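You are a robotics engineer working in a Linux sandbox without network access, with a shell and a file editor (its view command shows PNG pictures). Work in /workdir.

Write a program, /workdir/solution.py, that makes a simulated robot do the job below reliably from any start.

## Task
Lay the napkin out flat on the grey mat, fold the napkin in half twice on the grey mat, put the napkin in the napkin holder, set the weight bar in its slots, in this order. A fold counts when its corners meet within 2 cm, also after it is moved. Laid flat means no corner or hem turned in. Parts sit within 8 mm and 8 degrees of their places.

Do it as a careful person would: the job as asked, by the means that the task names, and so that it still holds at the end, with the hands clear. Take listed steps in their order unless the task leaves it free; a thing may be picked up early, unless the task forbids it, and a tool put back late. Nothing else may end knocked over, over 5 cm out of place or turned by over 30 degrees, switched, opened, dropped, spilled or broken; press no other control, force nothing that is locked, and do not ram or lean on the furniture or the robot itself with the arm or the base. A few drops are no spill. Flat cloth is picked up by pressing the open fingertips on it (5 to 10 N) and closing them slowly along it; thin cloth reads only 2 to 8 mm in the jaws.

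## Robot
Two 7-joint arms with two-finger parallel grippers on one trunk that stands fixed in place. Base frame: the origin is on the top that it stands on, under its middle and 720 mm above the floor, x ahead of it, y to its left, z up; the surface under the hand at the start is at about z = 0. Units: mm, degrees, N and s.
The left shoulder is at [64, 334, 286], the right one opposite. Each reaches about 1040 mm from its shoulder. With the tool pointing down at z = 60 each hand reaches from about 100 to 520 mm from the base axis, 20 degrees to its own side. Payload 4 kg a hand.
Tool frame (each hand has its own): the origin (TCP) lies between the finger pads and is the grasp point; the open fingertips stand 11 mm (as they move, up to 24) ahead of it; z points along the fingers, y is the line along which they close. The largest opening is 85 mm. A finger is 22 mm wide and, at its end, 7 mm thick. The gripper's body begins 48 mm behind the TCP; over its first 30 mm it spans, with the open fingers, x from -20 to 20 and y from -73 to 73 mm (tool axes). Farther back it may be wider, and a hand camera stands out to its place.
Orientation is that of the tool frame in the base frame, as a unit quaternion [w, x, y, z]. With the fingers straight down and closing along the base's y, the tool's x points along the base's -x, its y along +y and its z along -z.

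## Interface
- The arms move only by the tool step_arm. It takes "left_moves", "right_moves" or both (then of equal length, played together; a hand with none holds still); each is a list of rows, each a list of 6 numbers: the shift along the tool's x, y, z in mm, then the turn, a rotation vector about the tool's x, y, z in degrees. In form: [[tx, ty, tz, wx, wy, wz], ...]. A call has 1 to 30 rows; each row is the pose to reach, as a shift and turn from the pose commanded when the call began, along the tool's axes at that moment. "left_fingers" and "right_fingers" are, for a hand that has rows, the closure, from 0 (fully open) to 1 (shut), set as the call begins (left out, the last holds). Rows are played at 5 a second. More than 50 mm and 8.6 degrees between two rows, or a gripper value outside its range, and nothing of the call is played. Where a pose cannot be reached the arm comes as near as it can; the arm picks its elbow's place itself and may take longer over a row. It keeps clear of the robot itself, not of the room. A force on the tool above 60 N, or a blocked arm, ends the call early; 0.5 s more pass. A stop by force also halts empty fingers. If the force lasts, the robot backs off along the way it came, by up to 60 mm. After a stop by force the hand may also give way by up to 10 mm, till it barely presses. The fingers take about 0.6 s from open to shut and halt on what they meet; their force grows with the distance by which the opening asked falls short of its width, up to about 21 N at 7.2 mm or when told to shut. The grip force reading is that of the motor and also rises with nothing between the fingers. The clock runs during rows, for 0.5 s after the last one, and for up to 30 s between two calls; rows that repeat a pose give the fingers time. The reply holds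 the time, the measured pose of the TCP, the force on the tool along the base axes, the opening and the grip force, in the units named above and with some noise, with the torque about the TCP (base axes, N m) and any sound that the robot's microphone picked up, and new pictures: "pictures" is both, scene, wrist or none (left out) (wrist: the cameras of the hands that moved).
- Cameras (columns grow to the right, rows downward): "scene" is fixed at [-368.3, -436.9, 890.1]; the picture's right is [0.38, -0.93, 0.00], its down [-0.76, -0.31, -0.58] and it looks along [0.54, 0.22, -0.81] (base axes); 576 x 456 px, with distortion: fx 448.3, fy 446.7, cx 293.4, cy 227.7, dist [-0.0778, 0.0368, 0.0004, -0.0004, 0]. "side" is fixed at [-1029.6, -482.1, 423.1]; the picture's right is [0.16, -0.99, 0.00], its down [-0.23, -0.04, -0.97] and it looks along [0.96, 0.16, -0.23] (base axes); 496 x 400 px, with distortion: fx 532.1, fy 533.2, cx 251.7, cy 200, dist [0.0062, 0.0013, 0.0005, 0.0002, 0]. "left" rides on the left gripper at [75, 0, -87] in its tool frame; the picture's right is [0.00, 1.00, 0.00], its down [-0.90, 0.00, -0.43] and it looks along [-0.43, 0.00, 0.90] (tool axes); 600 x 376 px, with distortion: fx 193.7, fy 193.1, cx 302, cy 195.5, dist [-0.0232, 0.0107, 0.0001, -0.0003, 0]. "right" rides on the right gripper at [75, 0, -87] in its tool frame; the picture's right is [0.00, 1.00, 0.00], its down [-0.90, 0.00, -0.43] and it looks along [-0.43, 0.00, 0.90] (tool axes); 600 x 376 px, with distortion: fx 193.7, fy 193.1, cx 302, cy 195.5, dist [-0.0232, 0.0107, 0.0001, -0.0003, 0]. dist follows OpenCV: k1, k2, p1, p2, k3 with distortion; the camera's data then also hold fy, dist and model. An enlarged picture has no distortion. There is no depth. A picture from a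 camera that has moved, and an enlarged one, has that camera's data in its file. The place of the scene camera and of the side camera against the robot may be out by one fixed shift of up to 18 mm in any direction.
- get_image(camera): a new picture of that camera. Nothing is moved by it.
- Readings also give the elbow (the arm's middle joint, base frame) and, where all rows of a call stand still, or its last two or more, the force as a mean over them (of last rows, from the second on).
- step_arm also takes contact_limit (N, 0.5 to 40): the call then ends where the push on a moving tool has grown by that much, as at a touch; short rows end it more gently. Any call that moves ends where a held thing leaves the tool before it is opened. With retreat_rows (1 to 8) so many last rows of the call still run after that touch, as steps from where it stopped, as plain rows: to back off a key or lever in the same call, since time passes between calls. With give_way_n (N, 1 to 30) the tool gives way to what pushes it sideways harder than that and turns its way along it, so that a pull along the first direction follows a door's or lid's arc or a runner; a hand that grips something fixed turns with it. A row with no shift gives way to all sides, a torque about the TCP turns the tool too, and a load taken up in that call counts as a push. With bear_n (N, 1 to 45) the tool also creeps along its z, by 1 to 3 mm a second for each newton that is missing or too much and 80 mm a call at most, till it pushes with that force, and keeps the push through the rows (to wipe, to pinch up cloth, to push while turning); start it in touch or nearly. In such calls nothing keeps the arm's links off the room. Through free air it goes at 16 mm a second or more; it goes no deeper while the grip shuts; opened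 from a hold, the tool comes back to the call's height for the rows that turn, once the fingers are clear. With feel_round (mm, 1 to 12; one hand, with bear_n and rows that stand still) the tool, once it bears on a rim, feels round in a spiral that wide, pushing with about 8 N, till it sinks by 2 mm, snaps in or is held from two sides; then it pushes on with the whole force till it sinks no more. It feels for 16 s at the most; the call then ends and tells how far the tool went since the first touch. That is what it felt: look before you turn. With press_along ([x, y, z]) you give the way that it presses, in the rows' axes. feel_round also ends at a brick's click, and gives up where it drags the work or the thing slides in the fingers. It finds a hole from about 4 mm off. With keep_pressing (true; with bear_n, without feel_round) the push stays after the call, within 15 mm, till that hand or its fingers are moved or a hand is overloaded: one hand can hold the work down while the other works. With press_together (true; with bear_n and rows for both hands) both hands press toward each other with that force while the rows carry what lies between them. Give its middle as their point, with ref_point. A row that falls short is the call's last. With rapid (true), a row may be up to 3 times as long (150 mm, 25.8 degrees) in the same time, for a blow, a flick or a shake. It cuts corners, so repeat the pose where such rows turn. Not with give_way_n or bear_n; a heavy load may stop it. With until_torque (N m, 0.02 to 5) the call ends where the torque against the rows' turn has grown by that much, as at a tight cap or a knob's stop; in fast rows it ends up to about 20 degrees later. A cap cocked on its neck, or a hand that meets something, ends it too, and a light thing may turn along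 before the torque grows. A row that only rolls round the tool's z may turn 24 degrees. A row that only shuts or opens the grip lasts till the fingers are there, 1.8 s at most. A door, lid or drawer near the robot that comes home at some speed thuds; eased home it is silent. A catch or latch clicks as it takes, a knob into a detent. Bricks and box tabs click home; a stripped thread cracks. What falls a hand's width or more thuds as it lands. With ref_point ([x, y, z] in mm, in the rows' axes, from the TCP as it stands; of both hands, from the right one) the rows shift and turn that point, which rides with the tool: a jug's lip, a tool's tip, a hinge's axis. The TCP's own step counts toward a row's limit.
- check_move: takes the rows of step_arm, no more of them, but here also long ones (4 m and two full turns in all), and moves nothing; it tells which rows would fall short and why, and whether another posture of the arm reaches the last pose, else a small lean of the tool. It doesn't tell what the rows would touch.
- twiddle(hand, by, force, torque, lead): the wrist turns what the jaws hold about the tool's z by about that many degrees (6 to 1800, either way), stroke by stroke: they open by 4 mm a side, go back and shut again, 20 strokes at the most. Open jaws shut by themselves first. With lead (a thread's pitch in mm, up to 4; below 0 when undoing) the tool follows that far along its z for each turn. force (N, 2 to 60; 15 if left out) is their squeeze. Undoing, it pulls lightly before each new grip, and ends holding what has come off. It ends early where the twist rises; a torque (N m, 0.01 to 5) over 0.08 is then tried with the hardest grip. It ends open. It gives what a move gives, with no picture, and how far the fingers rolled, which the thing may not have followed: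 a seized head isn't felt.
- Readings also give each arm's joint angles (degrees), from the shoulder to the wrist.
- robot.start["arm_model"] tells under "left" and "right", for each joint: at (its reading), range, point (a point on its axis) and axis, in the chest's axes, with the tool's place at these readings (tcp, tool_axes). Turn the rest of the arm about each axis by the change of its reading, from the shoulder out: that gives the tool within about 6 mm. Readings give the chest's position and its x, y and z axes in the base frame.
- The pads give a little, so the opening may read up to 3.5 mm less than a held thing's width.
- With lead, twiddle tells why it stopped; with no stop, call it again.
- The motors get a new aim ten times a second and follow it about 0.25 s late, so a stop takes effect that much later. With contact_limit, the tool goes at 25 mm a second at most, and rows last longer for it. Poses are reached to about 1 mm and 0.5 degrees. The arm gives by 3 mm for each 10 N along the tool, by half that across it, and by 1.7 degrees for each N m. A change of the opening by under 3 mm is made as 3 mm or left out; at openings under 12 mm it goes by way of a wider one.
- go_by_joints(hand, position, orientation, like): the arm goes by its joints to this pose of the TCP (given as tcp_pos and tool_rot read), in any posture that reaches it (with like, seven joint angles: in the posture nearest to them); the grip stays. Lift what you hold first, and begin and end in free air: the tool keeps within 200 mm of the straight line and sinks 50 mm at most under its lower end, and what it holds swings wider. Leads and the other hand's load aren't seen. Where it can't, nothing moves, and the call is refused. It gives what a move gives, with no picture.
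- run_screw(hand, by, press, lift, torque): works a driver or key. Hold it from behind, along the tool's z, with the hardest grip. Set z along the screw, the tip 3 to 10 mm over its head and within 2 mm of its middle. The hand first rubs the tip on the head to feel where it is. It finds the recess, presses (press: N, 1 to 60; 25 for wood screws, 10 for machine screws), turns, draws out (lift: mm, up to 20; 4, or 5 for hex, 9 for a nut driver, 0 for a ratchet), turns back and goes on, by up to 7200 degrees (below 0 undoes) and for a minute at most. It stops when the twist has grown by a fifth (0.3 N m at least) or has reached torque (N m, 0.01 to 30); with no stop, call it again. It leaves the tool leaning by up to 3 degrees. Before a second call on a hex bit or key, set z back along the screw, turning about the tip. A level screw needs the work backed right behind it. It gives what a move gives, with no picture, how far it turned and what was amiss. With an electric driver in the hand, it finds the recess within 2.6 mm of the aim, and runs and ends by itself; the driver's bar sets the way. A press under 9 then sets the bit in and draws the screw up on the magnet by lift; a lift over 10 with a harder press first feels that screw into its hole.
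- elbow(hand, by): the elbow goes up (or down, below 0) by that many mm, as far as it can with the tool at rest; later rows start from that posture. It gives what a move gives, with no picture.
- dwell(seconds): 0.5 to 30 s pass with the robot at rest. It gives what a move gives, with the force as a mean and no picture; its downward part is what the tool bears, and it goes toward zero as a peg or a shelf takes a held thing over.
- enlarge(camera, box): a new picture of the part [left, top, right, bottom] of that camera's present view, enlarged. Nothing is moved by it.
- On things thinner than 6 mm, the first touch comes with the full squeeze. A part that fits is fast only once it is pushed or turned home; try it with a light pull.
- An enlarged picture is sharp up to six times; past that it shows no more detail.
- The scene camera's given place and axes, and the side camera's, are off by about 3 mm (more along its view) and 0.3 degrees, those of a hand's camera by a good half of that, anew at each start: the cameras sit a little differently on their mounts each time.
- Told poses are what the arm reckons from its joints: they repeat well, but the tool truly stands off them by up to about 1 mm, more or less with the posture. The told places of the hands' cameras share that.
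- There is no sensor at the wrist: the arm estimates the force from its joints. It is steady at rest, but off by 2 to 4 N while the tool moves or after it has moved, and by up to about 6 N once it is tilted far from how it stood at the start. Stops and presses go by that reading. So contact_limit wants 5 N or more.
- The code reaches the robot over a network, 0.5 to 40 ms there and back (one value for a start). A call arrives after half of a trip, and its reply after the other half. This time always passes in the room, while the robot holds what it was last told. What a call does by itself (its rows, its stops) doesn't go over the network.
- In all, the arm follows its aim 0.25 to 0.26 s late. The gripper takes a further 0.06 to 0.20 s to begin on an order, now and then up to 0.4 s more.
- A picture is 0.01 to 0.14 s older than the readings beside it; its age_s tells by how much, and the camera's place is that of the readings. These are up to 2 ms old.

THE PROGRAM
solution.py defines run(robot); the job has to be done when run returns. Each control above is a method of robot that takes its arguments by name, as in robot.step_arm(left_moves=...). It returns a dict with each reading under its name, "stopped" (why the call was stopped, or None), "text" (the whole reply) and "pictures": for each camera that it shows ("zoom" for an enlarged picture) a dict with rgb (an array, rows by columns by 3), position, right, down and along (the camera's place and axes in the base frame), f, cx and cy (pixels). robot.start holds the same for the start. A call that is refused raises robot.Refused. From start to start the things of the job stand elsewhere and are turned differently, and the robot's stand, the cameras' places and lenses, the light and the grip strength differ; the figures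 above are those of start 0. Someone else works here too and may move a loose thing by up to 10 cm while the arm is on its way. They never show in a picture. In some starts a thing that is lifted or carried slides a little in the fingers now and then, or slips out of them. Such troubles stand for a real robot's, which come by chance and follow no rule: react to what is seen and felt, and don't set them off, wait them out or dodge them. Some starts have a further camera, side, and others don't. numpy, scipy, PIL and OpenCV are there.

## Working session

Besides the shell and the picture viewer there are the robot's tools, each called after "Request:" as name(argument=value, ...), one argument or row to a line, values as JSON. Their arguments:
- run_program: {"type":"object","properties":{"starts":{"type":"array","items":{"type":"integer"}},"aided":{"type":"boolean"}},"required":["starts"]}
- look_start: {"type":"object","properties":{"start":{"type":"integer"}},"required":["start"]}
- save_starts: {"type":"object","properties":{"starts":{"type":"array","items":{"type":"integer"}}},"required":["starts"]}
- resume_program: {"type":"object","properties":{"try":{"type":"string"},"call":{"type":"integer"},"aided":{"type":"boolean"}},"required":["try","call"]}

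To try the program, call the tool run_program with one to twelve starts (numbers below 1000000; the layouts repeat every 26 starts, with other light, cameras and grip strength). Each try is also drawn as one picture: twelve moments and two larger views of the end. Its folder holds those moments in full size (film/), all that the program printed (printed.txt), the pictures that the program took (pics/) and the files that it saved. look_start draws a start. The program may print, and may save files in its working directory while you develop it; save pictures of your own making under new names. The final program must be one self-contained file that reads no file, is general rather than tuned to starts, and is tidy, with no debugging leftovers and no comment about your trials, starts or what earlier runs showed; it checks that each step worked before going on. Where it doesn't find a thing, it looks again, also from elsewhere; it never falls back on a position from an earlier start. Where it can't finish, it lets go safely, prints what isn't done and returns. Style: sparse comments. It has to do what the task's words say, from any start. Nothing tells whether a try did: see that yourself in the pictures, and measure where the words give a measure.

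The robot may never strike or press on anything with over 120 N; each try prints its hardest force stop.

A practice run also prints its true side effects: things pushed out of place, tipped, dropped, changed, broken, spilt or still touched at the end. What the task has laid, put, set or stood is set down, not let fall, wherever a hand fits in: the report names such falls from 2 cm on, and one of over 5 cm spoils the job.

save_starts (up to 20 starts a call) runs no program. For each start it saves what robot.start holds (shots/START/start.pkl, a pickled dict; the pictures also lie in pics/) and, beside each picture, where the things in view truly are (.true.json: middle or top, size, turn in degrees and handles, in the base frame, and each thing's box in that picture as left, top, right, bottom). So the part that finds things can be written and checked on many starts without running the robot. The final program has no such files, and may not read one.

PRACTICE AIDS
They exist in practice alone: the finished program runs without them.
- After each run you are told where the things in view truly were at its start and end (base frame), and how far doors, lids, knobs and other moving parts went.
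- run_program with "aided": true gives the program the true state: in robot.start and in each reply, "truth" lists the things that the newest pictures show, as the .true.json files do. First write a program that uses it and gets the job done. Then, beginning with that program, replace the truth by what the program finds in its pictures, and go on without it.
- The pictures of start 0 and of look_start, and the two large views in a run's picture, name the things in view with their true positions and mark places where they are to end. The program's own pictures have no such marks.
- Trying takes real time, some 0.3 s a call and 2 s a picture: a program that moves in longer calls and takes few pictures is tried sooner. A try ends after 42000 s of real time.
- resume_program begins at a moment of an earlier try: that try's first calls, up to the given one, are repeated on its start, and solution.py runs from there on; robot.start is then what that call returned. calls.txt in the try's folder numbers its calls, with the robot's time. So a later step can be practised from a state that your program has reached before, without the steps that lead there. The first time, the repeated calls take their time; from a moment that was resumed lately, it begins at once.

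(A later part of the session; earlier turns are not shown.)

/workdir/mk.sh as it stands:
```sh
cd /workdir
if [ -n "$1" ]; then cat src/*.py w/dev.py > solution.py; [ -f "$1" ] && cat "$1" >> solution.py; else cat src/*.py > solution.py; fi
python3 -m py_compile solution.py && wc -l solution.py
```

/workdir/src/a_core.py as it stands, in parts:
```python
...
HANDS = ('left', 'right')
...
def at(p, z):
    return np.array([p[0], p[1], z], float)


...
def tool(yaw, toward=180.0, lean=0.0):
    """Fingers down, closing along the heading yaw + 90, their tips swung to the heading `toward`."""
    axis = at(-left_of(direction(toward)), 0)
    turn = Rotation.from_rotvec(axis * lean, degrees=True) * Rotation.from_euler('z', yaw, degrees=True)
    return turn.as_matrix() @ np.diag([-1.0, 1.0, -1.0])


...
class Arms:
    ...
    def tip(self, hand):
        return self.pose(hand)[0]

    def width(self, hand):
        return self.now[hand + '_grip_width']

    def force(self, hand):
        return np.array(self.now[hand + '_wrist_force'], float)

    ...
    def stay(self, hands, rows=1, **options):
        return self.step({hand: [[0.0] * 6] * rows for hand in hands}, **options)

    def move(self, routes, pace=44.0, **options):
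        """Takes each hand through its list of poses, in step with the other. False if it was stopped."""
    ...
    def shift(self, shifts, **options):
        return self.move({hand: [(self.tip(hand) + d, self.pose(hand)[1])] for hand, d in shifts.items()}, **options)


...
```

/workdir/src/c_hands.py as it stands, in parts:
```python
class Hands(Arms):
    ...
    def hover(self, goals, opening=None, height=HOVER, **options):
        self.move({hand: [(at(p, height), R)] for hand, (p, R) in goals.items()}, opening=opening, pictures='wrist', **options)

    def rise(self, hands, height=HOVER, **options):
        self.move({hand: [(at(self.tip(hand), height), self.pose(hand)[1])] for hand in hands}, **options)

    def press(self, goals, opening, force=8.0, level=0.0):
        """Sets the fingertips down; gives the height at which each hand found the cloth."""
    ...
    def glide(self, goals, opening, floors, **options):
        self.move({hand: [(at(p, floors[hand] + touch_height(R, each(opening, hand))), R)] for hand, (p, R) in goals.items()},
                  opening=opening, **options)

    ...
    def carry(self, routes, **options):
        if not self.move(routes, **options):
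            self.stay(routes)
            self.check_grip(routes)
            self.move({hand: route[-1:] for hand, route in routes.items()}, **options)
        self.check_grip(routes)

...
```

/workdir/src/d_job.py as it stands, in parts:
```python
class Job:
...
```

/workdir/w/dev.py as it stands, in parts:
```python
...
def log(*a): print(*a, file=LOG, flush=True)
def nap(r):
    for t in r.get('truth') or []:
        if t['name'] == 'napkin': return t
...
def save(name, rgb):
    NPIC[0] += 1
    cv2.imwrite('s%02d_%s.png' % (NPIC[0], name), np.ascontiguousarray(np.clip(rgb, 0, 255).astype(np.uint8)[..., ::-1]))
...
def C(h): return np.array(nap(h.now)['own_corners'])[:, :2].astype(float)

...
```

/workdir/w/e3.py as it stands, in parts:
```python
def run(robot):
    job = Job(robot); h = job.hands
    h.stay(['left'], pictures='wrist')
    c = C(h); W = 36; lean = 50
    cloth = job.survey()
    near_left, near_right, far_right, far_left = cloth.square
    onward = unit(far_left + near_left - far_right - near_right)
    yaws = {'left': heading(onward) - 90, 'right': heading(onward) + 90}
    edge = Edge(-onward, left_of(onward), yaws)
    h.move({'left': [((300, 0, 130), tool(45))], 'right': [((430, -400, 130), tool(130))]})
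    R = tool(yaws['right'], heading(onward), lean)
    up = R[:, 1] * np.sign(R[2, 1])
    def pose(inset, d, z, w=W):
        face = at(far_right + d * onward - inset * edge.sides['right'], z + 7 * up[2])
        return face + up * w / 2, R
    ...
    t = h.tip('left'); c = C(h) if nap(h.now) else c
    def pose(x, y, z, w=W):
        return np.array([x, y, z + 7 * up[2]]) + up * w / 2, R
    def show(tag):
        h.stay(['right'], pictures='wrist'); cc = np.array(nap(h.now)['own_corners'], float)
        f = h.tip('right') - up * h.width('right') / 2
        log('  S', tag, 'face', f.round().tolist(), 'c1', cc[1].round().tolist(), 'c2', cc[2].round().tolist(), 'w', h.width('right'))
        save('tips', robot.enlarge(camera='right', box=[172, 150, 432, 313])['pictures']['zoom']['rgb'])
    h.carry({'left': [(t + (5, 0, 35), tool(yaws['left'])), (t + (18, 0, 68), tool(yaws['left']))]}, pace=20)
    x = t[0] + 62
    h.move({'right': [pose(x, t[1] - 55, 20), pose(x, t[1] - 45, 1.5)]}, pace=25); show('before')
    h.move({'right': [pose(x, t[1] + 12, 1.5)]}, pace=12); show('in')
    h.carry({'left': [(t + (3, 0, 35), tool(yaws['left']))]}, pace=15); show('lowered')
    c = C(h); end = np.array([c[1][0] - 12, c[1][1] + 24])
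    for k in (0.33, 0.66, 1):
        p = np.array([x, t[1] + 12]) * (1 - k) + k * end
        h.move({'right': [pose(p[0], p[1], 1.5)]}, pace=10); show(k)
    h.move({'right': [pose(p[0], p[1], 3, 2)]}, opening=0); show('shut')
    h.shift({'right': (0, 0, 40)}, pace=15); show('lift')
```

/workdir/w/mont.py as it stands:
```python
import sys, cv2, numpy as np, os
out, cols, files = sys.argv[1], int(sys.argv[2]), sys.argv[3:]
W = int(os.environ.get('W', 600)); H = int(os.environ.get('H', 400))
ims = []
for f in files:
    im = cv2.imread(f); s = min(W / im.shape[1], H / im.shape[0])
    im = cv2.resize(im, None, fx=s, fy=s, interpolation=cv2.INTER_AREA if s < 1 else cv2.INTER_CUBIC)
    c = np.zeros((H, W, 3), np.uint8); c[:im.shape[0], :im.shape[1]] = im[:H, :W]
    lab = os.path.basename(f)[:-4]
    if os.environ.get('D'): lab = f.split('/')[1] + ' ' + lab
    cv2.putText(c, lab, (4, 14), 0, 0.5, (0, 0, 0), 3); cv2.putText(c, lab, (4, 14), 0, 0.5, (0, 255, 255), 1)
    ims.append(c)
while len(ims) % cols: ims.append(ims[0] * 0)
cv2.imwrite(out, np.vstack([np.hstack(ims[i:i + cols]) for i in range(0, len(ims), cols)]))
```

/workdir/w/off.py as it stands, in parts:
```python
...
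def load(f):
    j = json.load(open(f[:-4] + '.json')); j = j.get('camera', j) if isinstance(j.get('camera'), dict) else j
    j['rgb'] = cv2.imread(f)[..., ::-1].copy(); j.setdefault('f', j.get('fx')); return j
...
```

View /workdir/w/m0.png

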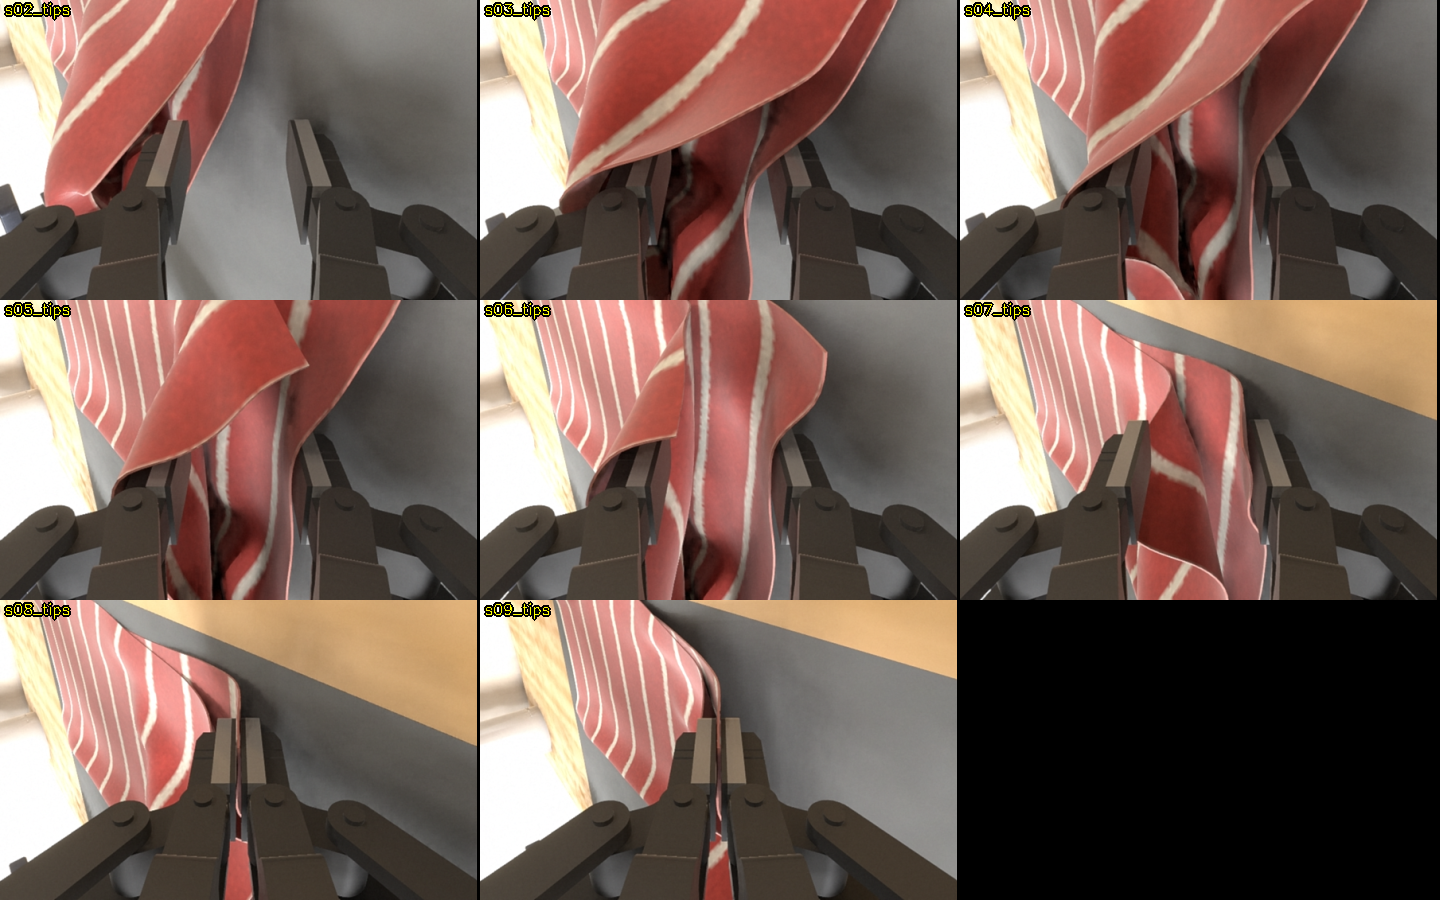

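```bash
cd /workdir
python3 - <<'E'
s=open('w/e3.py').read()
s=s.replace("W = 36","W = 60")
s=s.replace("[(t + (5, 0, 35), tool(yaws['left'])), (t + (18, 0, 68), tool(yaws['left']))]","[(t + (2, 0, 30), tool(yaws['left'])), (t + (8, 0, 50), tool(yaws['left']))]")
s=s.replace("x = t[0] + 62","x = t[0] + 48").replace("t + (3, 0, 35)","t + (0, 0, 22)")
s=s.replace("    h.move({'right': [pose(p[0], p[1], 3, 2)]}, opening=0); show('shut')","""    for w in (40, 20, 0): h.move({'right': [pose(p[0], p[1], 4, w)]}, opening=w)
    show('shut')""")
open('w/e3.py','w').write(s)
E
sh mk.sh w/e3.py
cat > sh1.sh <<'E'
R=$(ls -d runs/* | tail -1); grep "  S \|STOP\|TEXT" $R/log.txt | cut -c1-200; W=400 H=250 python3 w/mont.py w/m0.png 4 $R/s*_tips.png
E
```

```text
1067 solution.py
```

Request:
resume_program(
  try="122_start23",
  call=65,
  aided=true,
)

```text
start 23: the program crashed; ended at 158 s after 20 calls; force stops 0; side effects: nh napkin is still touched; picture: runs/126_start23/film.png
truly, at the start (base frame, mm): napkin middle [185.0, -159.0, 10.0], its own corners [[74.0, 9.0, 1.0], [41.0, -262.0, 1.0], [164.0, -279.0, 13.0], [278.0, -26.0, 2.0]], 54% lying open; grey mat top [182.0, -180.0, 0.0], turned -90.0 degrees; napkin holder top [100.0, -580.0, 4.0], turned -90.0 degrees; weight bar middle [272.0, -549.0, 17.0], turned -89.0 degrees
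truly, at the end (base frame, mm): napkin middle [309.0, -129.0, 5.0], its own corners [[395.0, 60.0, 1.0], [399.0, -316.0, 7.0], [376.0, -311.0, 2.0], [392.0, 61.0, 1.0]], 48% lying open; grey mat top [182.0, -180.0, 0.0], turned -90.0 degrees; napkin holder top [100.0, -580.0, 4.0], turned -90.0 degrees; weight bar middle [272.0, -549.0, 17.0], turned -89.0 degrees; napkin holder middle [100.0, -580.0, 21.0], turned -90.0 degrees; fittings case leaflet middle [404.0, -480.0, -172.0], turned -90.0 degrees; display turntable leaflet middle [604.0, -180.0, -172.0], turned -90.0 degrees
Traceback (most recent call last):
  File "solution.py", line 1060, in run
    h.carry({'left': [(t + (0, 0, 22), tool(yaws['left']))]}, pace=15); show('lowered')
    ~~~~~~~^^^^^^^^^^^^^^^^^^^^^^^^^^^^^^^^^^^^^^^^^^^^^^^^^^^^^^^^^^^
  File "solution.py", line 471, in carry
    if not self.move(routes, **options):
           ~~~~~~~~~^^^^^^^^^^^^^^^^^^^
  File "solution.py", line 147, in move
    raise Failed('an arm could not reach its place')
<run_path>.Failed: an arm could not reach its place
```

```bash
cd /workdir && sh sh1.sh
```

```text
  S before face [277.0, -335.0, 7.0] c1 [397.0, -316.0, 1.0] c2 [391.0, -311.0, 2.0] w 60.0
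  S in face [277.0, -280.0, 8.0] c1 [391.0, -315.0, 11.0] c2 [369.0, -309.0, 2.0] w 60.0
```

View /workdir/w/m0.png

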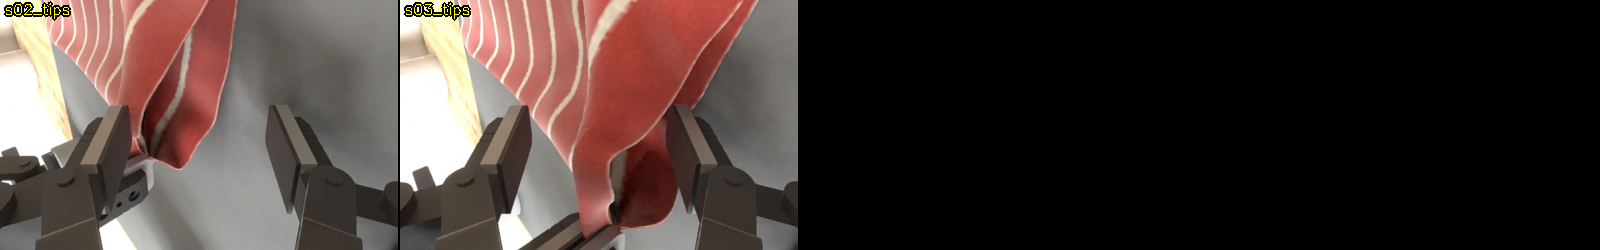

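```bash
cd /workdir && tail -9 runs/126_start23/log.txt | cut -c1-200; grep -n "run:\|show" runs/125_start23/log.txt | tail -16 | cut -c1-110
```

```text
pinch:1          t151.2 r31 l[229,-290,2] F[1,1,8] w1.9 r[398,-317,68] F[0,3,-4] w60.0 | [[396,60,1],[395,-315,1],[392,-310,2],[393,62,1]] 0.48 22.0
run:4            t152.4 r39 l[236,-289,46] F[0,0,-1] w1.9 r[398,-317,68] F[0,3,-4] w60.0 | [[396,60,1],[397,-316,1],[391,-311,2],[392,62,1]] 0.48 61.0
run:6            t154.2 r48 l[236,-289,45] F[0,0,-1] w1.9 r[276,-315,30] F[0,2,-4] w60.0 | [[396,60,1],[397,-316,1],[391,-312,2],[392,62,1]] 0.48 61.0
show:1           t154.9 r53 l[236,-289,45] F[0,0,-1] w1.9 r[276,-316,30] F[0,2,-4] w60.0 | [[396,60,1],[397,-316,1],[391,-311,2],[392,62,1]] 0.48 61.0
  S before face [277.0, -335.0, 7.0] c1 [397.0, -316.0, 1.0] c2 [391.0, -311.0, 2.0] w 60.0
run:5            t156.4 r63 l[236,-287,45] F[-1,6,0] w1.9 r[277,-261,31] F[1,-2,-3] w60.0 | [[396,60,1],[391,-315,11],[369,-309,2],[392,61,1]] 0.47 60.0
show:1           t157.1 r67 l[236,-287,45] F[-1,5,0] w1.9 r[277,-261,31] F[2,-2,-4] w60.0 | [[396,60,1],[391,-315,11],[369,-309,2],[392,61,1]] 0.47 60.0
  S in face [277.0, -280.0, 8.0] c1 [391.0, -315.0, 11.0] c2 [369.0, -309.0, 2.0] w 60.0
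run:2            t158.1 r74 l[235,-292,36] F[5,10,14] w1.9 r[277,-262,26] F[-3,-6,-18] w58.8 | [[395,60,1],[399,-316,7],[376,-311,2],[392,61,1]] 0.48 52.0
20:run:6            t159.0 r74 l[245,-288,64] F[1,0,-1] w1.9 r[291,-324,20] F[0,3,-3] w36.4 | [[396,60,1],[396
21:show:1           t159.7 r79 l[245,-288,64] F[1,0,0] w1.9 r[291,-324,20] F[0,3,-3] w36.4 | [[396,60,1],[396,
23:run:5            t161.2 r89 l[245,-288,64] F[1,0,0] w1.9 r[290,-265,21] F[0,1,-4] w36.4 | [[396,59,1],[393,
24:show:1           t161.9 r93 l[245,-288,64] F[1,0,0] w1.9 r[290,-266,21] F[0,1,-4] w36.4 | [[396,59,1],[393,
26:run:2            t163.0 r100 l[232,-289,41] F[0,0,-1] w1.9 r[290,-265,21] F[0,1,-4] w36.4 | [[396,59,1],[39
27:show:1           t163.7 r105 l[232,-289,41] F[1,0,-1] w1.9 r[290,-265,21] F[0,1,-4] w36.4 | [[396,59,1],[39
29:run:4            t165.2 r114 l[232,-289,41] F[1,0,-1] w1.9 r[321,-271,21] F[-1,4,-4] w36.4 | [[396,59,1],[3
30:show:1           t165.9 r119 l[232,-289,41] F[1,0,-1] w1.9 r[321,-271,21] F[-1,4,-4] w36.4 | [[396,59,1],[3
32:run:4            t168.0 r131 l[232,-289,41] F[0,0,-1] w1.9 r[350,-277,21] F[-1,3,-4] w36.4 | [[396,59,1],[3
33:show:1           t168.7 r136 l[232,-289,41] F[0,0,0] w1.9 r[350,-277,21] F[-1,4,-4] w36.4 | [[396,59,1],[39
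35:run:4            t170.1 r144 l[232,-289,41] F[1,0,-1] w1.9 r[381,-282,20] F[-1,3,-4] w36.4 | [[396,59,1],[3
36:show:1           t170.8 r148 l[232,-289,41] F[1,0,-1] w1.9 r[381,-282,20] F[-1,3,-4] w36.4 | [[396,59,1],[3
38:run:1            t172.0 r155 l[232,-289,41] F[1,0,0] w1.9 r[380,-293,9] F[-1,2,-2] w1.6 | [[396,59,1],[393,
39:show:1           t172.7 r159 l[232,-289,41] F[1,0,-1] w1.9 r[381,-293,9] F[-1,2,-2] w1.6 | [[396,59,1],[393
41:run:3            t173.9 r165 l[232,-289,41] F[0,0,0] w1.9 r[381,-294,50] F[0,3,-4] w1.6 | [[397,55,1],[394,
42:show:1           t174.6 r170 l[232,-289,41] F[0,0,0] w1.9 r[381,-293,49] F[0,3,-4] w1.6 | [[397,55,1],[394,
```

```bash
cd /workdir && python3 - <<'E'
s=open('w/e3.py').read()
i=s.index("    h.carry({'left': [(t + (2, 0, 30)")
s=s[:i].replace("W = 60","W = 76").replace("box=[172, 150, 432, 313])['pictures']['zoom']['rgb'])","box=[172, 130, 432, 293])['pictures']['zoom']['rgb'])\n        save('tips', robot.enlarge(camera='left', box=[220, 150, 420, 275])['pictures']['zoom']['rgb'])")+'''    h.carry({'left': [(t + (3, 0, 35), tool(yaws['left'])), (t + (10, 0, 66), tool(yaws['left']))]}, pace=20)
    x = t[0] + 66
    h.move({'right': [pose(x, t[1] - 55, 20), pose(x, t[1] - 45, 1.5)]}, pace=25); show('before')
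    h.move({'right': [pose(x, t[1] + 4, 1.5)]}, pace=12); show('in')
    h.move({'left': [(t + (0, 0, 36), tool(yaws['left']))], 'right': [pose(x + 10, t[1] + 4, 1.5, 45)]}, opening={'left': 0, 'right': 45}, pace=15)
    for w in (22, 5): h.move({'right': [pose(x + 15, t[1] + 4, 1.5, w)]}, opening=w)
    show('narrow')
    c = C(h); end = np.array([t[0] + 156, c[1][1] + 22])
    for k in (0.5, 1):
        p = np.array([x + 15, t[1] + 4]) * (1 - k) + k * end
        h.move({'right': [pose(p[0], p[1], 1.5, 5)]}, pace=10); show(k)
    h.stay(['right'], opening=0)
    h.shift({'right': (0, 0, 40)}, pace=15); show('lift')
'''
open('w/e3.py','w').write(s)
E
sh mk.sh w/e3.py
```

```text
1069 solution.py
```

Request:
resume_program(
  try="122_start23",
  call=65,
  aided=true,
)

```text
start 23: the program ran to its end; ended at 174 s after 44 calls; force stops 0; side effects: nh napkin is still touched; picture: runs/127_start23/film.png
truly, at the start (base frame, mm): napkin middle [185.0, -159.0, 10.0], its own corners [[74.0, 9.0, 1.0], [41.0, -262.0, 1.0], [164.0, -279.0, 13.0], [278.0, -26.0, 2.0]], 54% lying open; grey mat top [182.0, -180.0, 0.0], turned -90.0 degrees; napkin holder top [100.0, -580.0, 4.0], turned -90.0 degrees; weight bar middle [272.0, -549.0, 17.0], turned -89.0 degrees
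truly, at the end (base frame, mm): napkin middle [305.0, -140.0, 6.0], its own corners [[393.0, 51.0, 1.0], [366.0, -325.0, 1.0], [365.0, -330.0, 2.0], [391.0, 45.0, 2.0]], 47% lying open; grey mat top [182.0, -180.0, 0.0], turned -90.0 degrees; napkin holder top [100.0, -580.0, 4.0], turned -90.0 degrees; weight bar middle [272.0, -549.0, 17.0], turned -89.0 degrees; napkin holder middle [100.0, -580.0, 21.0], turned -90.0 degrees; fittings case leaflet middle [404.0, -480.0, -172.0], turned -90.0 degrees; display turntable leaflet middle [604.0, -180.0, -172.0], turned -90.0 degrees
```

```bash
cd /workdir && sh sh1.sh
```

```text
  S before face [294.0, -334.0, 7.0] c1 [378.0, -324.0, 6.0] c2 [363.0, -320.0, 2.0] w 76.0
  S in face [295.0, -286.0, 7.0] c1 [370.0, -322.0, 3.0] c2 [358.0, -317.0, 2.0] w 76.0
  S narrow face [310.0, -286.0, 6.0] c1 [365.0, -325.0, 5.0] c2 [363.0, -328.0, 7.0] w 4.3
  S 0.5 face [348.0, -294.0, 8.0] c1 [366.0, -325.0, 6.0] c2 [372.0, -325.0, 24.0] w 4.3
  S 1 face [384.0, -303.0, 8.0] c1 [366.0, -325.0, 1.0] c2 [365.0, -330.0, 2.0] w 4.3
  S lift face [385.0, -301.0, 49.0] c1 [366.0, -325.0, 1.0] c2 [365.0, -330.0, 2.0] w 0.0
```

View /workdir/w/m0.png

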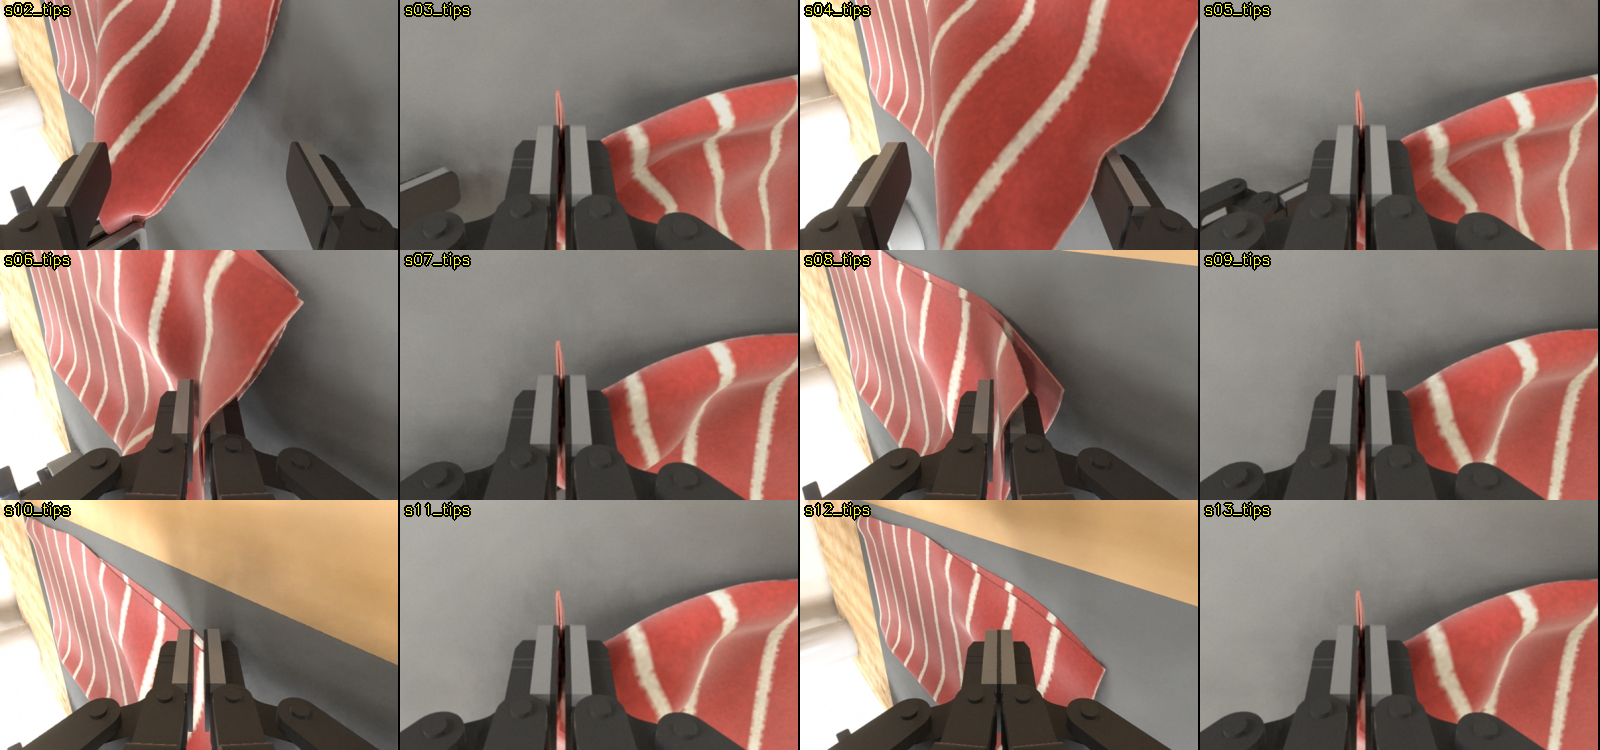

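```bash
cd /workdir
python3 - <<'E'
s=open('w/e3.py').read()
i=s.index("    h.carry({'left': [(t + (3, 0, 35)")
s=s[:i].replace("lean = 50","lean = 58").replace("\n        save('tips', robot.enlarge(camera='left', box=[220, 150, 420, 275])['pictures']['zoom']['rgb'])","")+'''    h.carry({'left': [(t + (3, 0, 35), tool(yaws['left'])), (t + (10, 0, 100), tool(yaws['left']))]}, pace=20)
    x = t[0] + 70
    h.move({'right': [pose(x, t[1] - 65, 20), pose(x, t[1] - 50, 4)]}, pace=25); show('before')
    h.move({'right': [pose(x, t[1] + 14, 4)]}, pace=15); show('in')
    h.move({'left': [(t + (0, 0, 45), tool(yaws['left']))], 'right': [pose(x + 6, t[1] + 12, 12, 50)]}, opening={'left': 0, 'right': 50}, pace=15); show('lower')
    for w in (24, 5): h.move({'right': [pose(x + 8, t[1] + 10, 12, w)]}, opening=w)
    show('narrow')
    c = C(h); end = np.array([t[0] + 150, c[1][1] + 24])
    for k in (0.4, 0.75, 1):
        p = np.array([x + 8, t[1] + 10]) * (1 - k) + k * end
        h.move({'right': [pose(p[0], p[1], 12, 5)]}, pace=10); show(k)
    h.stay(['right'], opening=0)
    h.shift({'right': (0, 0, 30)}, pace=15); show('lift')
'''
open('w/e3.py','w').write(s)
E
sh mk.sh w/e3.py
```

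```text
1068 solution.py
```

Request:
resume_program(
  try="122_start23",
  call=65,
  aided=true,
)

```text
start 23: the program ran to its end; ended at 172 s after 39 calls; force stops 0; side effects: nh napkin is still touched; picture: runs/128_start23/film.png
truly, at the start (base frame, mm): napkin middle [185.0, -159.0, 10.0], its own corners [[74.0, 9.0, 1.0], [41.0, -262.0, 1.0], [164.0, -279.0, 13.0], [278.0, -26.0, 2.0]], 54% lying open; grey mat top [182.0, -180.0, 0.0], turned -90.0 degrees; napkin holder top [100.0, -580.0, 4.0], turned -90.0 degrees; weight bar middle [272.0, -549.0, 17.0], turned -89.0 degrees
truly, at the end (base frame, mm): napkin middle [299.0, -142.0, 8.0], its own corners [[391.0, 40.0, 1.0], [362.0, -330.0, 5.0], [298.0, -253.0, 1.0], [387.0, 40.0, 1.0]], 45% lying open; grey mat top [182.0, -180.0, 0.0], turned -90.0 degrees; napkin holder top [100.0, -580.0, 4.0], turned -90.0 degrees; weight bar middle [272.0, -549.0, 17.0], turned -89.0 degrees; napkin holder middle [100.0, -580.0, 21.0], turned -90.0 degrees; fittings case leaflet middle [404.0, -480.0, -172.0], turned -90.0 degrees; display turntable leaflet middle [604.0, -180.0, -172.0], turned -90.0 degrees
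```

```bash
cd /workdir && sh sh1.sh
```

```text
  S before face [298.0, -339.0, 10.0] c1 [375.0, -336.0, 6.0] c2 [345.0, -327.0, 2.0] w 75.6
  S in face [299.0, -275.0, 10.0] c1 [349.0, -326.0, 12.0] c2 [311.0, -258.0, 17.0] w 76.0
  S lower face [305.0, -277.0, 18.0] c1 [350.0, -325.0, 7.0] c2 [300.0, -249.0, 1.0] w 48.8
show:1           t164.4 r74 l[229,-289,46] F[0,0,0] w1.9 r[308,-278,19] F[0,4,-4] w5.2 | [[391,40,1],[345,-322,11],[297,-248,1],[387,40,1]] 0.44 67.0 STOP  1 (right hand): the held thing left the tool
  S narrow face [308.0, -279.0, 17.0] c1 [345.0, -322.0, 11.0] c2 [297.0, -248.0, 1.0] w 5.2
  S 0.4 face [336.0, -287.0, 18.0] c1 [362.0, -330.0, 5.0] c2 [298.0, -253.0, 1.0] w 5.2
  S 0.75 face [361.0, -293.0, 18.0] c1 [362.0, -330.0, 5.0] c2 [298.0, -253.0, 1.0] w 5.2
  S 1 face [379.0, -298.0, 18.0] c1 [362.0, -330.0, 5.0] c2 [298.0, -253.0, 1.0] w 5.2
  S lift face [379.0, -297.0, 50.0] c1 [362.0, -330.0, 5.0] c2 [298.0, -253.0, 1.0] w 0.0
```

View /workdir/w/m0.png

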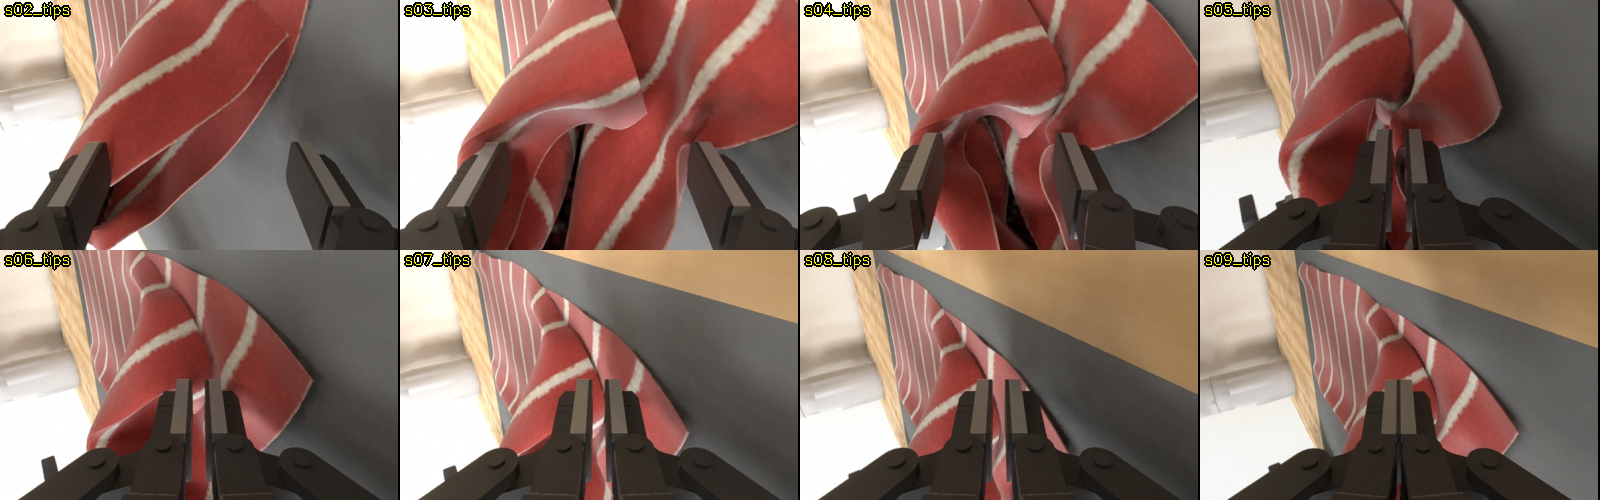

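```bash
cd /workdir
python3 - <<'E'
import pickle,glob
s=pickle.load(open(sorted(glob.glob('shots/*/start.pkl'))[0],'rb'))
for h in ('left','right'): print(h,[j['range'] for j in s['arm_model'][h]['joints']] if 'joints' in s['arm_model'][h] else s['arm_model'][h].keys())
E
cat > w/e4.py <<'E'
def run(robot):
    job = Job(robot); h = job.hands
    h.stay(['left'], pictures='wrist')
    c = C(h); W = 36; lean = 55
    hx, hy = max(c[1][0], c[2][0]), min(c[1][1], c[2][1])
    R = tool(180, 90, lean); up = R[:, 1] * np.sign(R[2, 1])
    def pose(x, y, z, w=W):
        return np.array([hx + x, hy + y, z + 7 * up[2]]) + up * w / 2, R
    def show(tag):
        h.stay(['right'], pictures='wrist'); cc = np.array(nap(h.now)['own_corners'], float) - [hx, hy, 0]
        f = h.tip('right') - up * h.width('right') / 2 - [hx, hy, 0]
        log('  S', tag, 'face', f.round().tolist(), 'c1', cc[1].round().tolist(), 'c2', cc[2].round().tolist(), 'top', nap(h.now)['top_z'], 'w', h.width('left'), h.width('right'), h.force('left').round(), h.force('right').round())
        save('tips', robot.enlarge(camera='right', box=[172, 130, 432, 293])['pictures']['zoom']['rgb'])
    h.rise(HANDS, 120)
    h.move({'right': [((420, -380, 150), tool(135)), pose(-40, -60, 30)], 'left': [((400, 0, 150), tool(180))]}, opening={'left': 72, 'right': W})
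    post = np.array([hx - 69, hy + 14])
    def left(w):
        RL = Rotation.from_euler('y', np.degrees(np.arcsin(2.2 / (w + 7))), degrees=True).as_matrix() @ tool(270, 270, 25)
        return {'left': (post + [w / 2, 0], RL)}
    h.hover(left(72), 72, 60)
    fl = h.press(left(72), 72, 9.0); log('floor', fl); show('down')
    for w in (63, 54, 46):
        h.glide(left(w), w, fl); show(w)
    h.move({'right': [pose(-42, -25, 1.5)]}, pace=20); show('before')
    h.move({'right': [pose(-42, 17, 1.5)]}, pace=8); show('in')
    h.move({'left': [(at(left(54)['left'][0], 8), left(54)['left'][1])]}, opening=54)
    h.shift({'left': (0, 50, 70)}); show('free')
    h.move({'right': [pose(-42, 17, 1.5, 14)]}, opening=14)
    h.move({'right': [pose(-16, 19, 1.5, 14)]}, pace=8); show('traced')
    h.move({'right': [pose(-16, 19, 1.5, 0)]}, opening=0)
    h.shift({'right': (0, 5, 30)}, pace=15); show('lift')
E
sh mk.sh w/e4.py
```

```text
left dict_keys(['at', 'range', 'point', 'axis', 'slides', 'tcp', 'tool_axes'])
right dict_keys(['at', 'range', 'point', 'axis', 'slides', 'tcp', 'tool_axes'])
1057 solution.py
```

Request:
resume_program(
  try="122_start23",
  call=65,
  aided=true,
)

```text
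start 23: the program ran to its end; ended at 163 s after 36 calls; force stops 0; side effects: nh napkin is still touched; picture: runs/129_start23/film.png
truly, at the start (base frame, mm): napkin middle [185.0, -159.0, 10.0], its own corners [[74.0, 9.0, 1.0], [41.0, -262.0, 1.0], [164.0, -279.0, 13.0], [278.0, -26.0, 2.0]], 54% lying open; grey mat top [182.0, -180.0, 0.0], turned -90.0 degrees; napkin holder top [100.0, -580.0, 4.0], turned -90.0 degrees; weight bar middle [272.0, -549.0, 17.0], turned -89.0 degrees
truly, at the end (base frame, mm): napkin middle [320.0, -110.0, 3.0], its own corners [[407.0, 78.0, 1.0], [384.0, -289.0, 1.0], [404.0, -282.0, 43.0], [404.0, 81.0, 1.0]], 49% lying open; grey mat top [182.0, -180.0, 0.0], turned -90.0 degrees; napkin holder top [100.0, -580.0, 4.0], turned -90.0 degrees; weight bar middle [272.0, -549.0, 17.0], turned -89.0 degrees; fittings case leaflet middle [404.0, -480.0, -172.0], turned -90.0 degrees; display turntable leaflet middle [604.0, -180.0, -172.0], turned -90.0 degrees; napkin holder middle [100.0, -580.0, 21.0], turned -90.0 degrees
```

```bash
cd /workdir && sh sh1.sh
```

```text
  S down face [-40.0, -61.0, 36.0] c1 [1.0, -1.0, 1.0] c2 [-2.0, 4.0, 2.0] top 17.0 w 73.6 36.0 [-0.  2.  7.] [-0.  2. -4.]
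  S 63 face [-40.0, -61.0, 36.0] c1 [-6.0, 1.0, 1.0] c2 [-7.0, 6.0, 3.0] top 17.0 w 62.4 36.0 [3. 1. 4.] [-0.  2. -4.]
  S 54 face [-40.0, -61.0, 36.0] c1 [-18.0, 2.0, 1.0] c2 [-15.0, 7.0, 3.0] top 19.0 w 52.8 36.0 [4. 1. 6.] [-0.  2. -4.]
  S 46 face [-40.0, -61.0, 36.0] c1 [-30.0, 3.0, 1.0] c2 [-23.0, 8.0, 1.0] top 20.0 w 45.6 36.0 [4. 0. 6.] [-0.  2. -4.]
  S before face [-42.0, -25.0, 7.0] c1 [-30.0, 3.0, 1.0] c2 [-24.0, 8.0, 1.0] top 20.0 w 45.6 35.5 [ 4. -1.  6.] [-2.  3. -4.]
  S in face [-42.0, 17.0, 7.0] c1 [-33.0, 9.0, 1.0] c2 [-24.0, 9.0, 3.0] top 18.0 w 46.0 36.0 [ 4. -1.  6.] [ 1.  3. -5.]
  S free face [-42.0, 17.0, 7.0] c1 [-31.0, 9.0, 1.0] c2 [-23.0, 9.0, 1.0] top 19.0 w 54.0 36.0 [ 1. -0. -0.] [ 0.  3. -5.]
  S traced face [-15.0, 19.0, 7.0] c1 [-27.0, 14.0, 1.0] c2 [-5.0, 12.0, 14.0] top 18.0 w 54.0 13.9 [ 1. -0. -0.] [ 0.  2. -4.]
  S lift face [-17.0, 24.0, 37.0] c1 [-25.0, 9.0, 1.0] c2 [-5.0, 16.0, 43.0] top 46.0 w 54.0 1.6 [ 1. -0. -0.] [-0.  3. -4.]
```

View /workdir/w/m0.png

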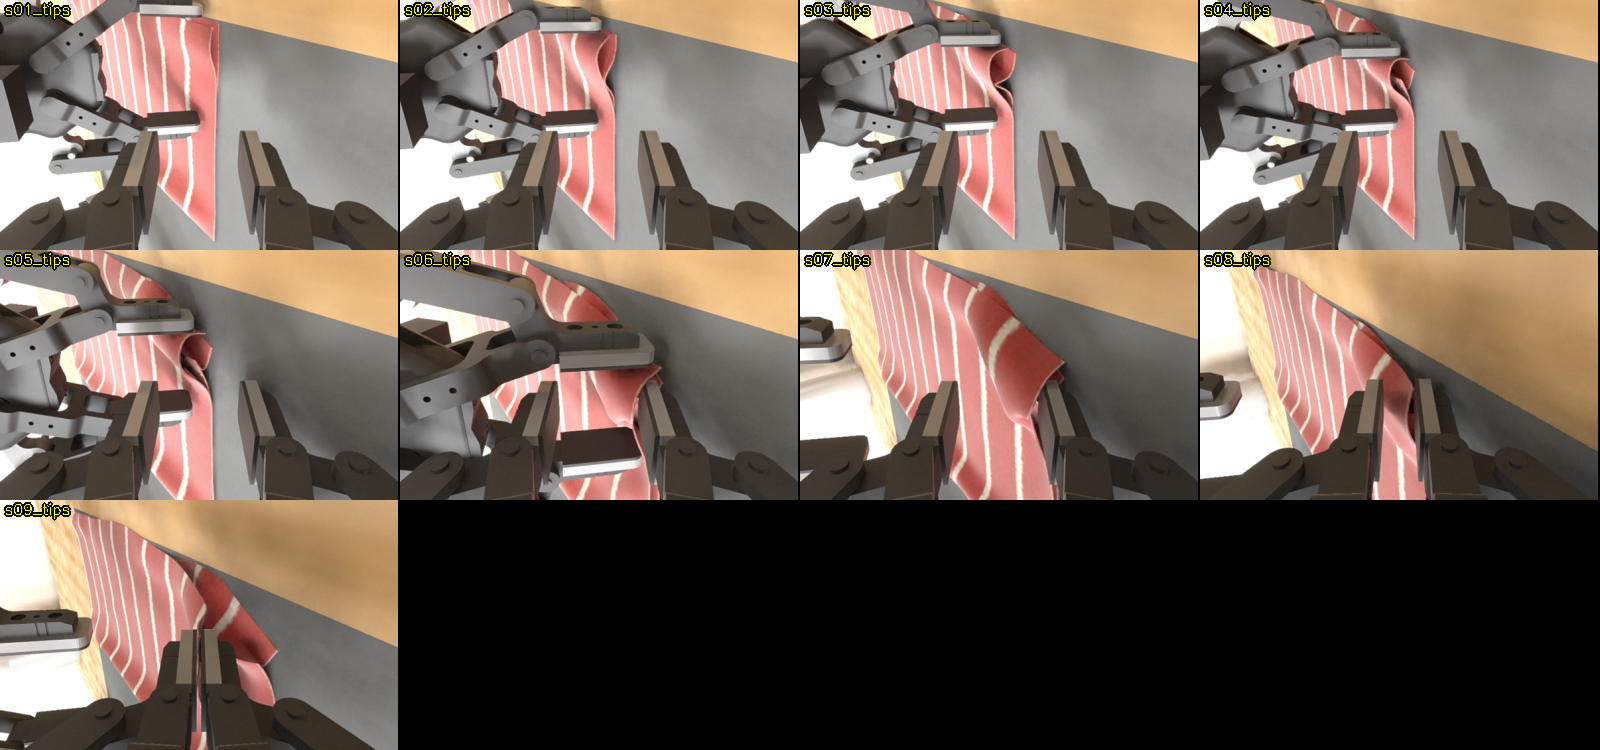

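```bash
cd /workdir
for r in runs/11[57]_start* runs/122_start*; do l=$(grep "TRUE folds 2" $r/log.txt | head -1 | sed 's/.*d03/d03/'); [ -n "$l" ] && echo "$(basename $r) $(grep HELD2 $r/log.txt | head -1 | cut -c10-70) | $l"; done; ls runs/049*/ | head -30
```

```text
115_start1  | d03 6 d12 4 spread 15.7 [[404,60,1],[392,59,11],[396,60,10],[399,64,1]]
115_start3  | d03 8 d12 11 spread 38.9 [[399,65,1],[375,55,16],[364,57,16],[391,65,2]]
115_start6  | d03 4 d12 212 spread 226.0 [[401,68,1],[272,-115,32],[398,53,6],[398,70,1]]
117_start10 w 2.4 2.4 [[-5, 0, 1], [6, 1, 27]] | d03 7 d12 26 spread 62.0 [[396,63,1],[391,6,5],[393,20,27],[392,68,4]]
117_start12 w 2.0 3.2 [[0, 0, -1], [6, -1, 3]] | d03 3 d12 15 spread 28.7 [[399,60,1],[376,50,15],[384,62,12],[397,62,2]]
117_start3 w 1.6 2.0 [[-10, -15, -4], [0, -1, 24]] | d03 3 d12 11 spread 12.6 [[405,67,1],[407,59,7],[406,70,7],[406,70,1]]
117_start4 w 2.0 2.0 [[-8, -12, -3], [-7, 0, 27]] | d03 2 d12 22 spread 22.3 [[423,47,1],[412,35,9],[422,54,3],[425,47,1]]
117_start5 w 2.1 2.4 [[-22, -8, -4], [8, 0, 29]] | d03 7 d12 36 spread 62.0 [[417,61,1],[397,6,5],[409,31,28],[412,66,1]]
117_start6 w 1.7 2.4 [[-1, -1, 0], [-13, -1, 10]] | d03 4 d12 18 spread 37.5 [[410,73,1],[395,52,24],[396,63,10],[411,77,1]]
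117_start8 w 2.4 2.1 [[-2, -1, -3], [-3, 0, 26]] | d03 6 d12 16 spread 16.2 [[406,63,1],[402,58,11],[401,72,3],[402,67,1]]
122_start14 jam0 w 2.7 2.1 [[-16, -39, -37], [-5, -1, 0]] | d03 12 d12 195 spread 202.6 [[400,60,2],[269,-91,12],[404,49,15],[410,54,1]]
122_start15 jam3 w 2.5 8.4 [[-10, -46, -38], [11, -3, 13]] | d03 6 d12 250 spread 250.1 [[407,74,1],[253,-117,26],[418,70,7],[403,79,1]]
122_start16 jam3 w 1.6 2.5 [[3, 0, 2], [2, -1, 1]] | d03 17 d12 33 spread 79.4 [[418,56,1],[415,-23,8],[421,8,19],[421,39,1]]
122_start17 jam0 w 2.0 2.0 [[-8, 0, -1], [-4, -1, 3]] | d03 5 d12 11 spread 19.6 [[396,59,1],[385,55,14],[388,66,13],[399,55,1]]
122_start18 jam0 w 2.0 2.3 [[-4, 0, 5], [0, 0, 2]] | d03 7 d12 26 spread 25.8 [[402,69,1],[406,46,5],[402,71,10],[409,68,1]]
122_start19 jam0 w 2.0 2.8 [[-8, -1, -1], [-5, -1, 3]] | d03 1 d12 18 spread 38.1 [[395,61,1],[369,42,19],[371,60,17],[396,62,1]]
122_start20 jam0 w 1.5 2.9 [[-2, -1, -1], [-5, -1, 23]] | d03 2 d12 69 spread 69.1 [[402,79,1],[386,19,5],[412,83,8],[402,77,2]]
122_start22 jam0 w 3.1 2.7 [[3, 0, -1], [0, -1, 4]] | d03 10 d12 3 spread 18.7 [[401,53,1],[404,45,13],[401,46,14],[391,54,3]]
122_start23 jam3 w 6.8 2.9 [[3, 0, 0], [3, 0, 17]] | d03 1 d12 19 spread 20.9 [[409,58,1],[402,43,13],[407,61,8],[408,59,1]]
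122_start24 jam0 w 1.6 2.4 [[2, -1, -1], [-11, 0, 0]] | d03 8 d12 36 spread 44.5 [[416,57,1],[423,14,10],[406,46,13],[420,51,4]]
calls.txt
film
film.png
log.txt
pics
printed.txt
s01_over.png
s02_grip.png
s03_grip.png
s04_mid.png
s05_down.png
s06_up.png
s07_up.png
s08_up.png
solution.py
```

```bash
cd /workdir && F=""; for r in runs/115_start6 runs/122_start14 runs/122_start15; do n=$(grep -c "TRUE folds [01]" $r/log.txt); f=$(ls $r/s*_survey.png | sed -n "$((n+1))p"); python3 -c "
import cv2,sys
im=cv2.imread('$f'); cv2.imwrite('w/t_$(basename $r).png', im[170:390,60:300])"; F="$F w/t_$(basename $r).png"; done; W=480 H=440 python3 w/mont.py w/m0.png 3 $F runs/049*/s0[678]_up.png
```

```text
(no output)
```

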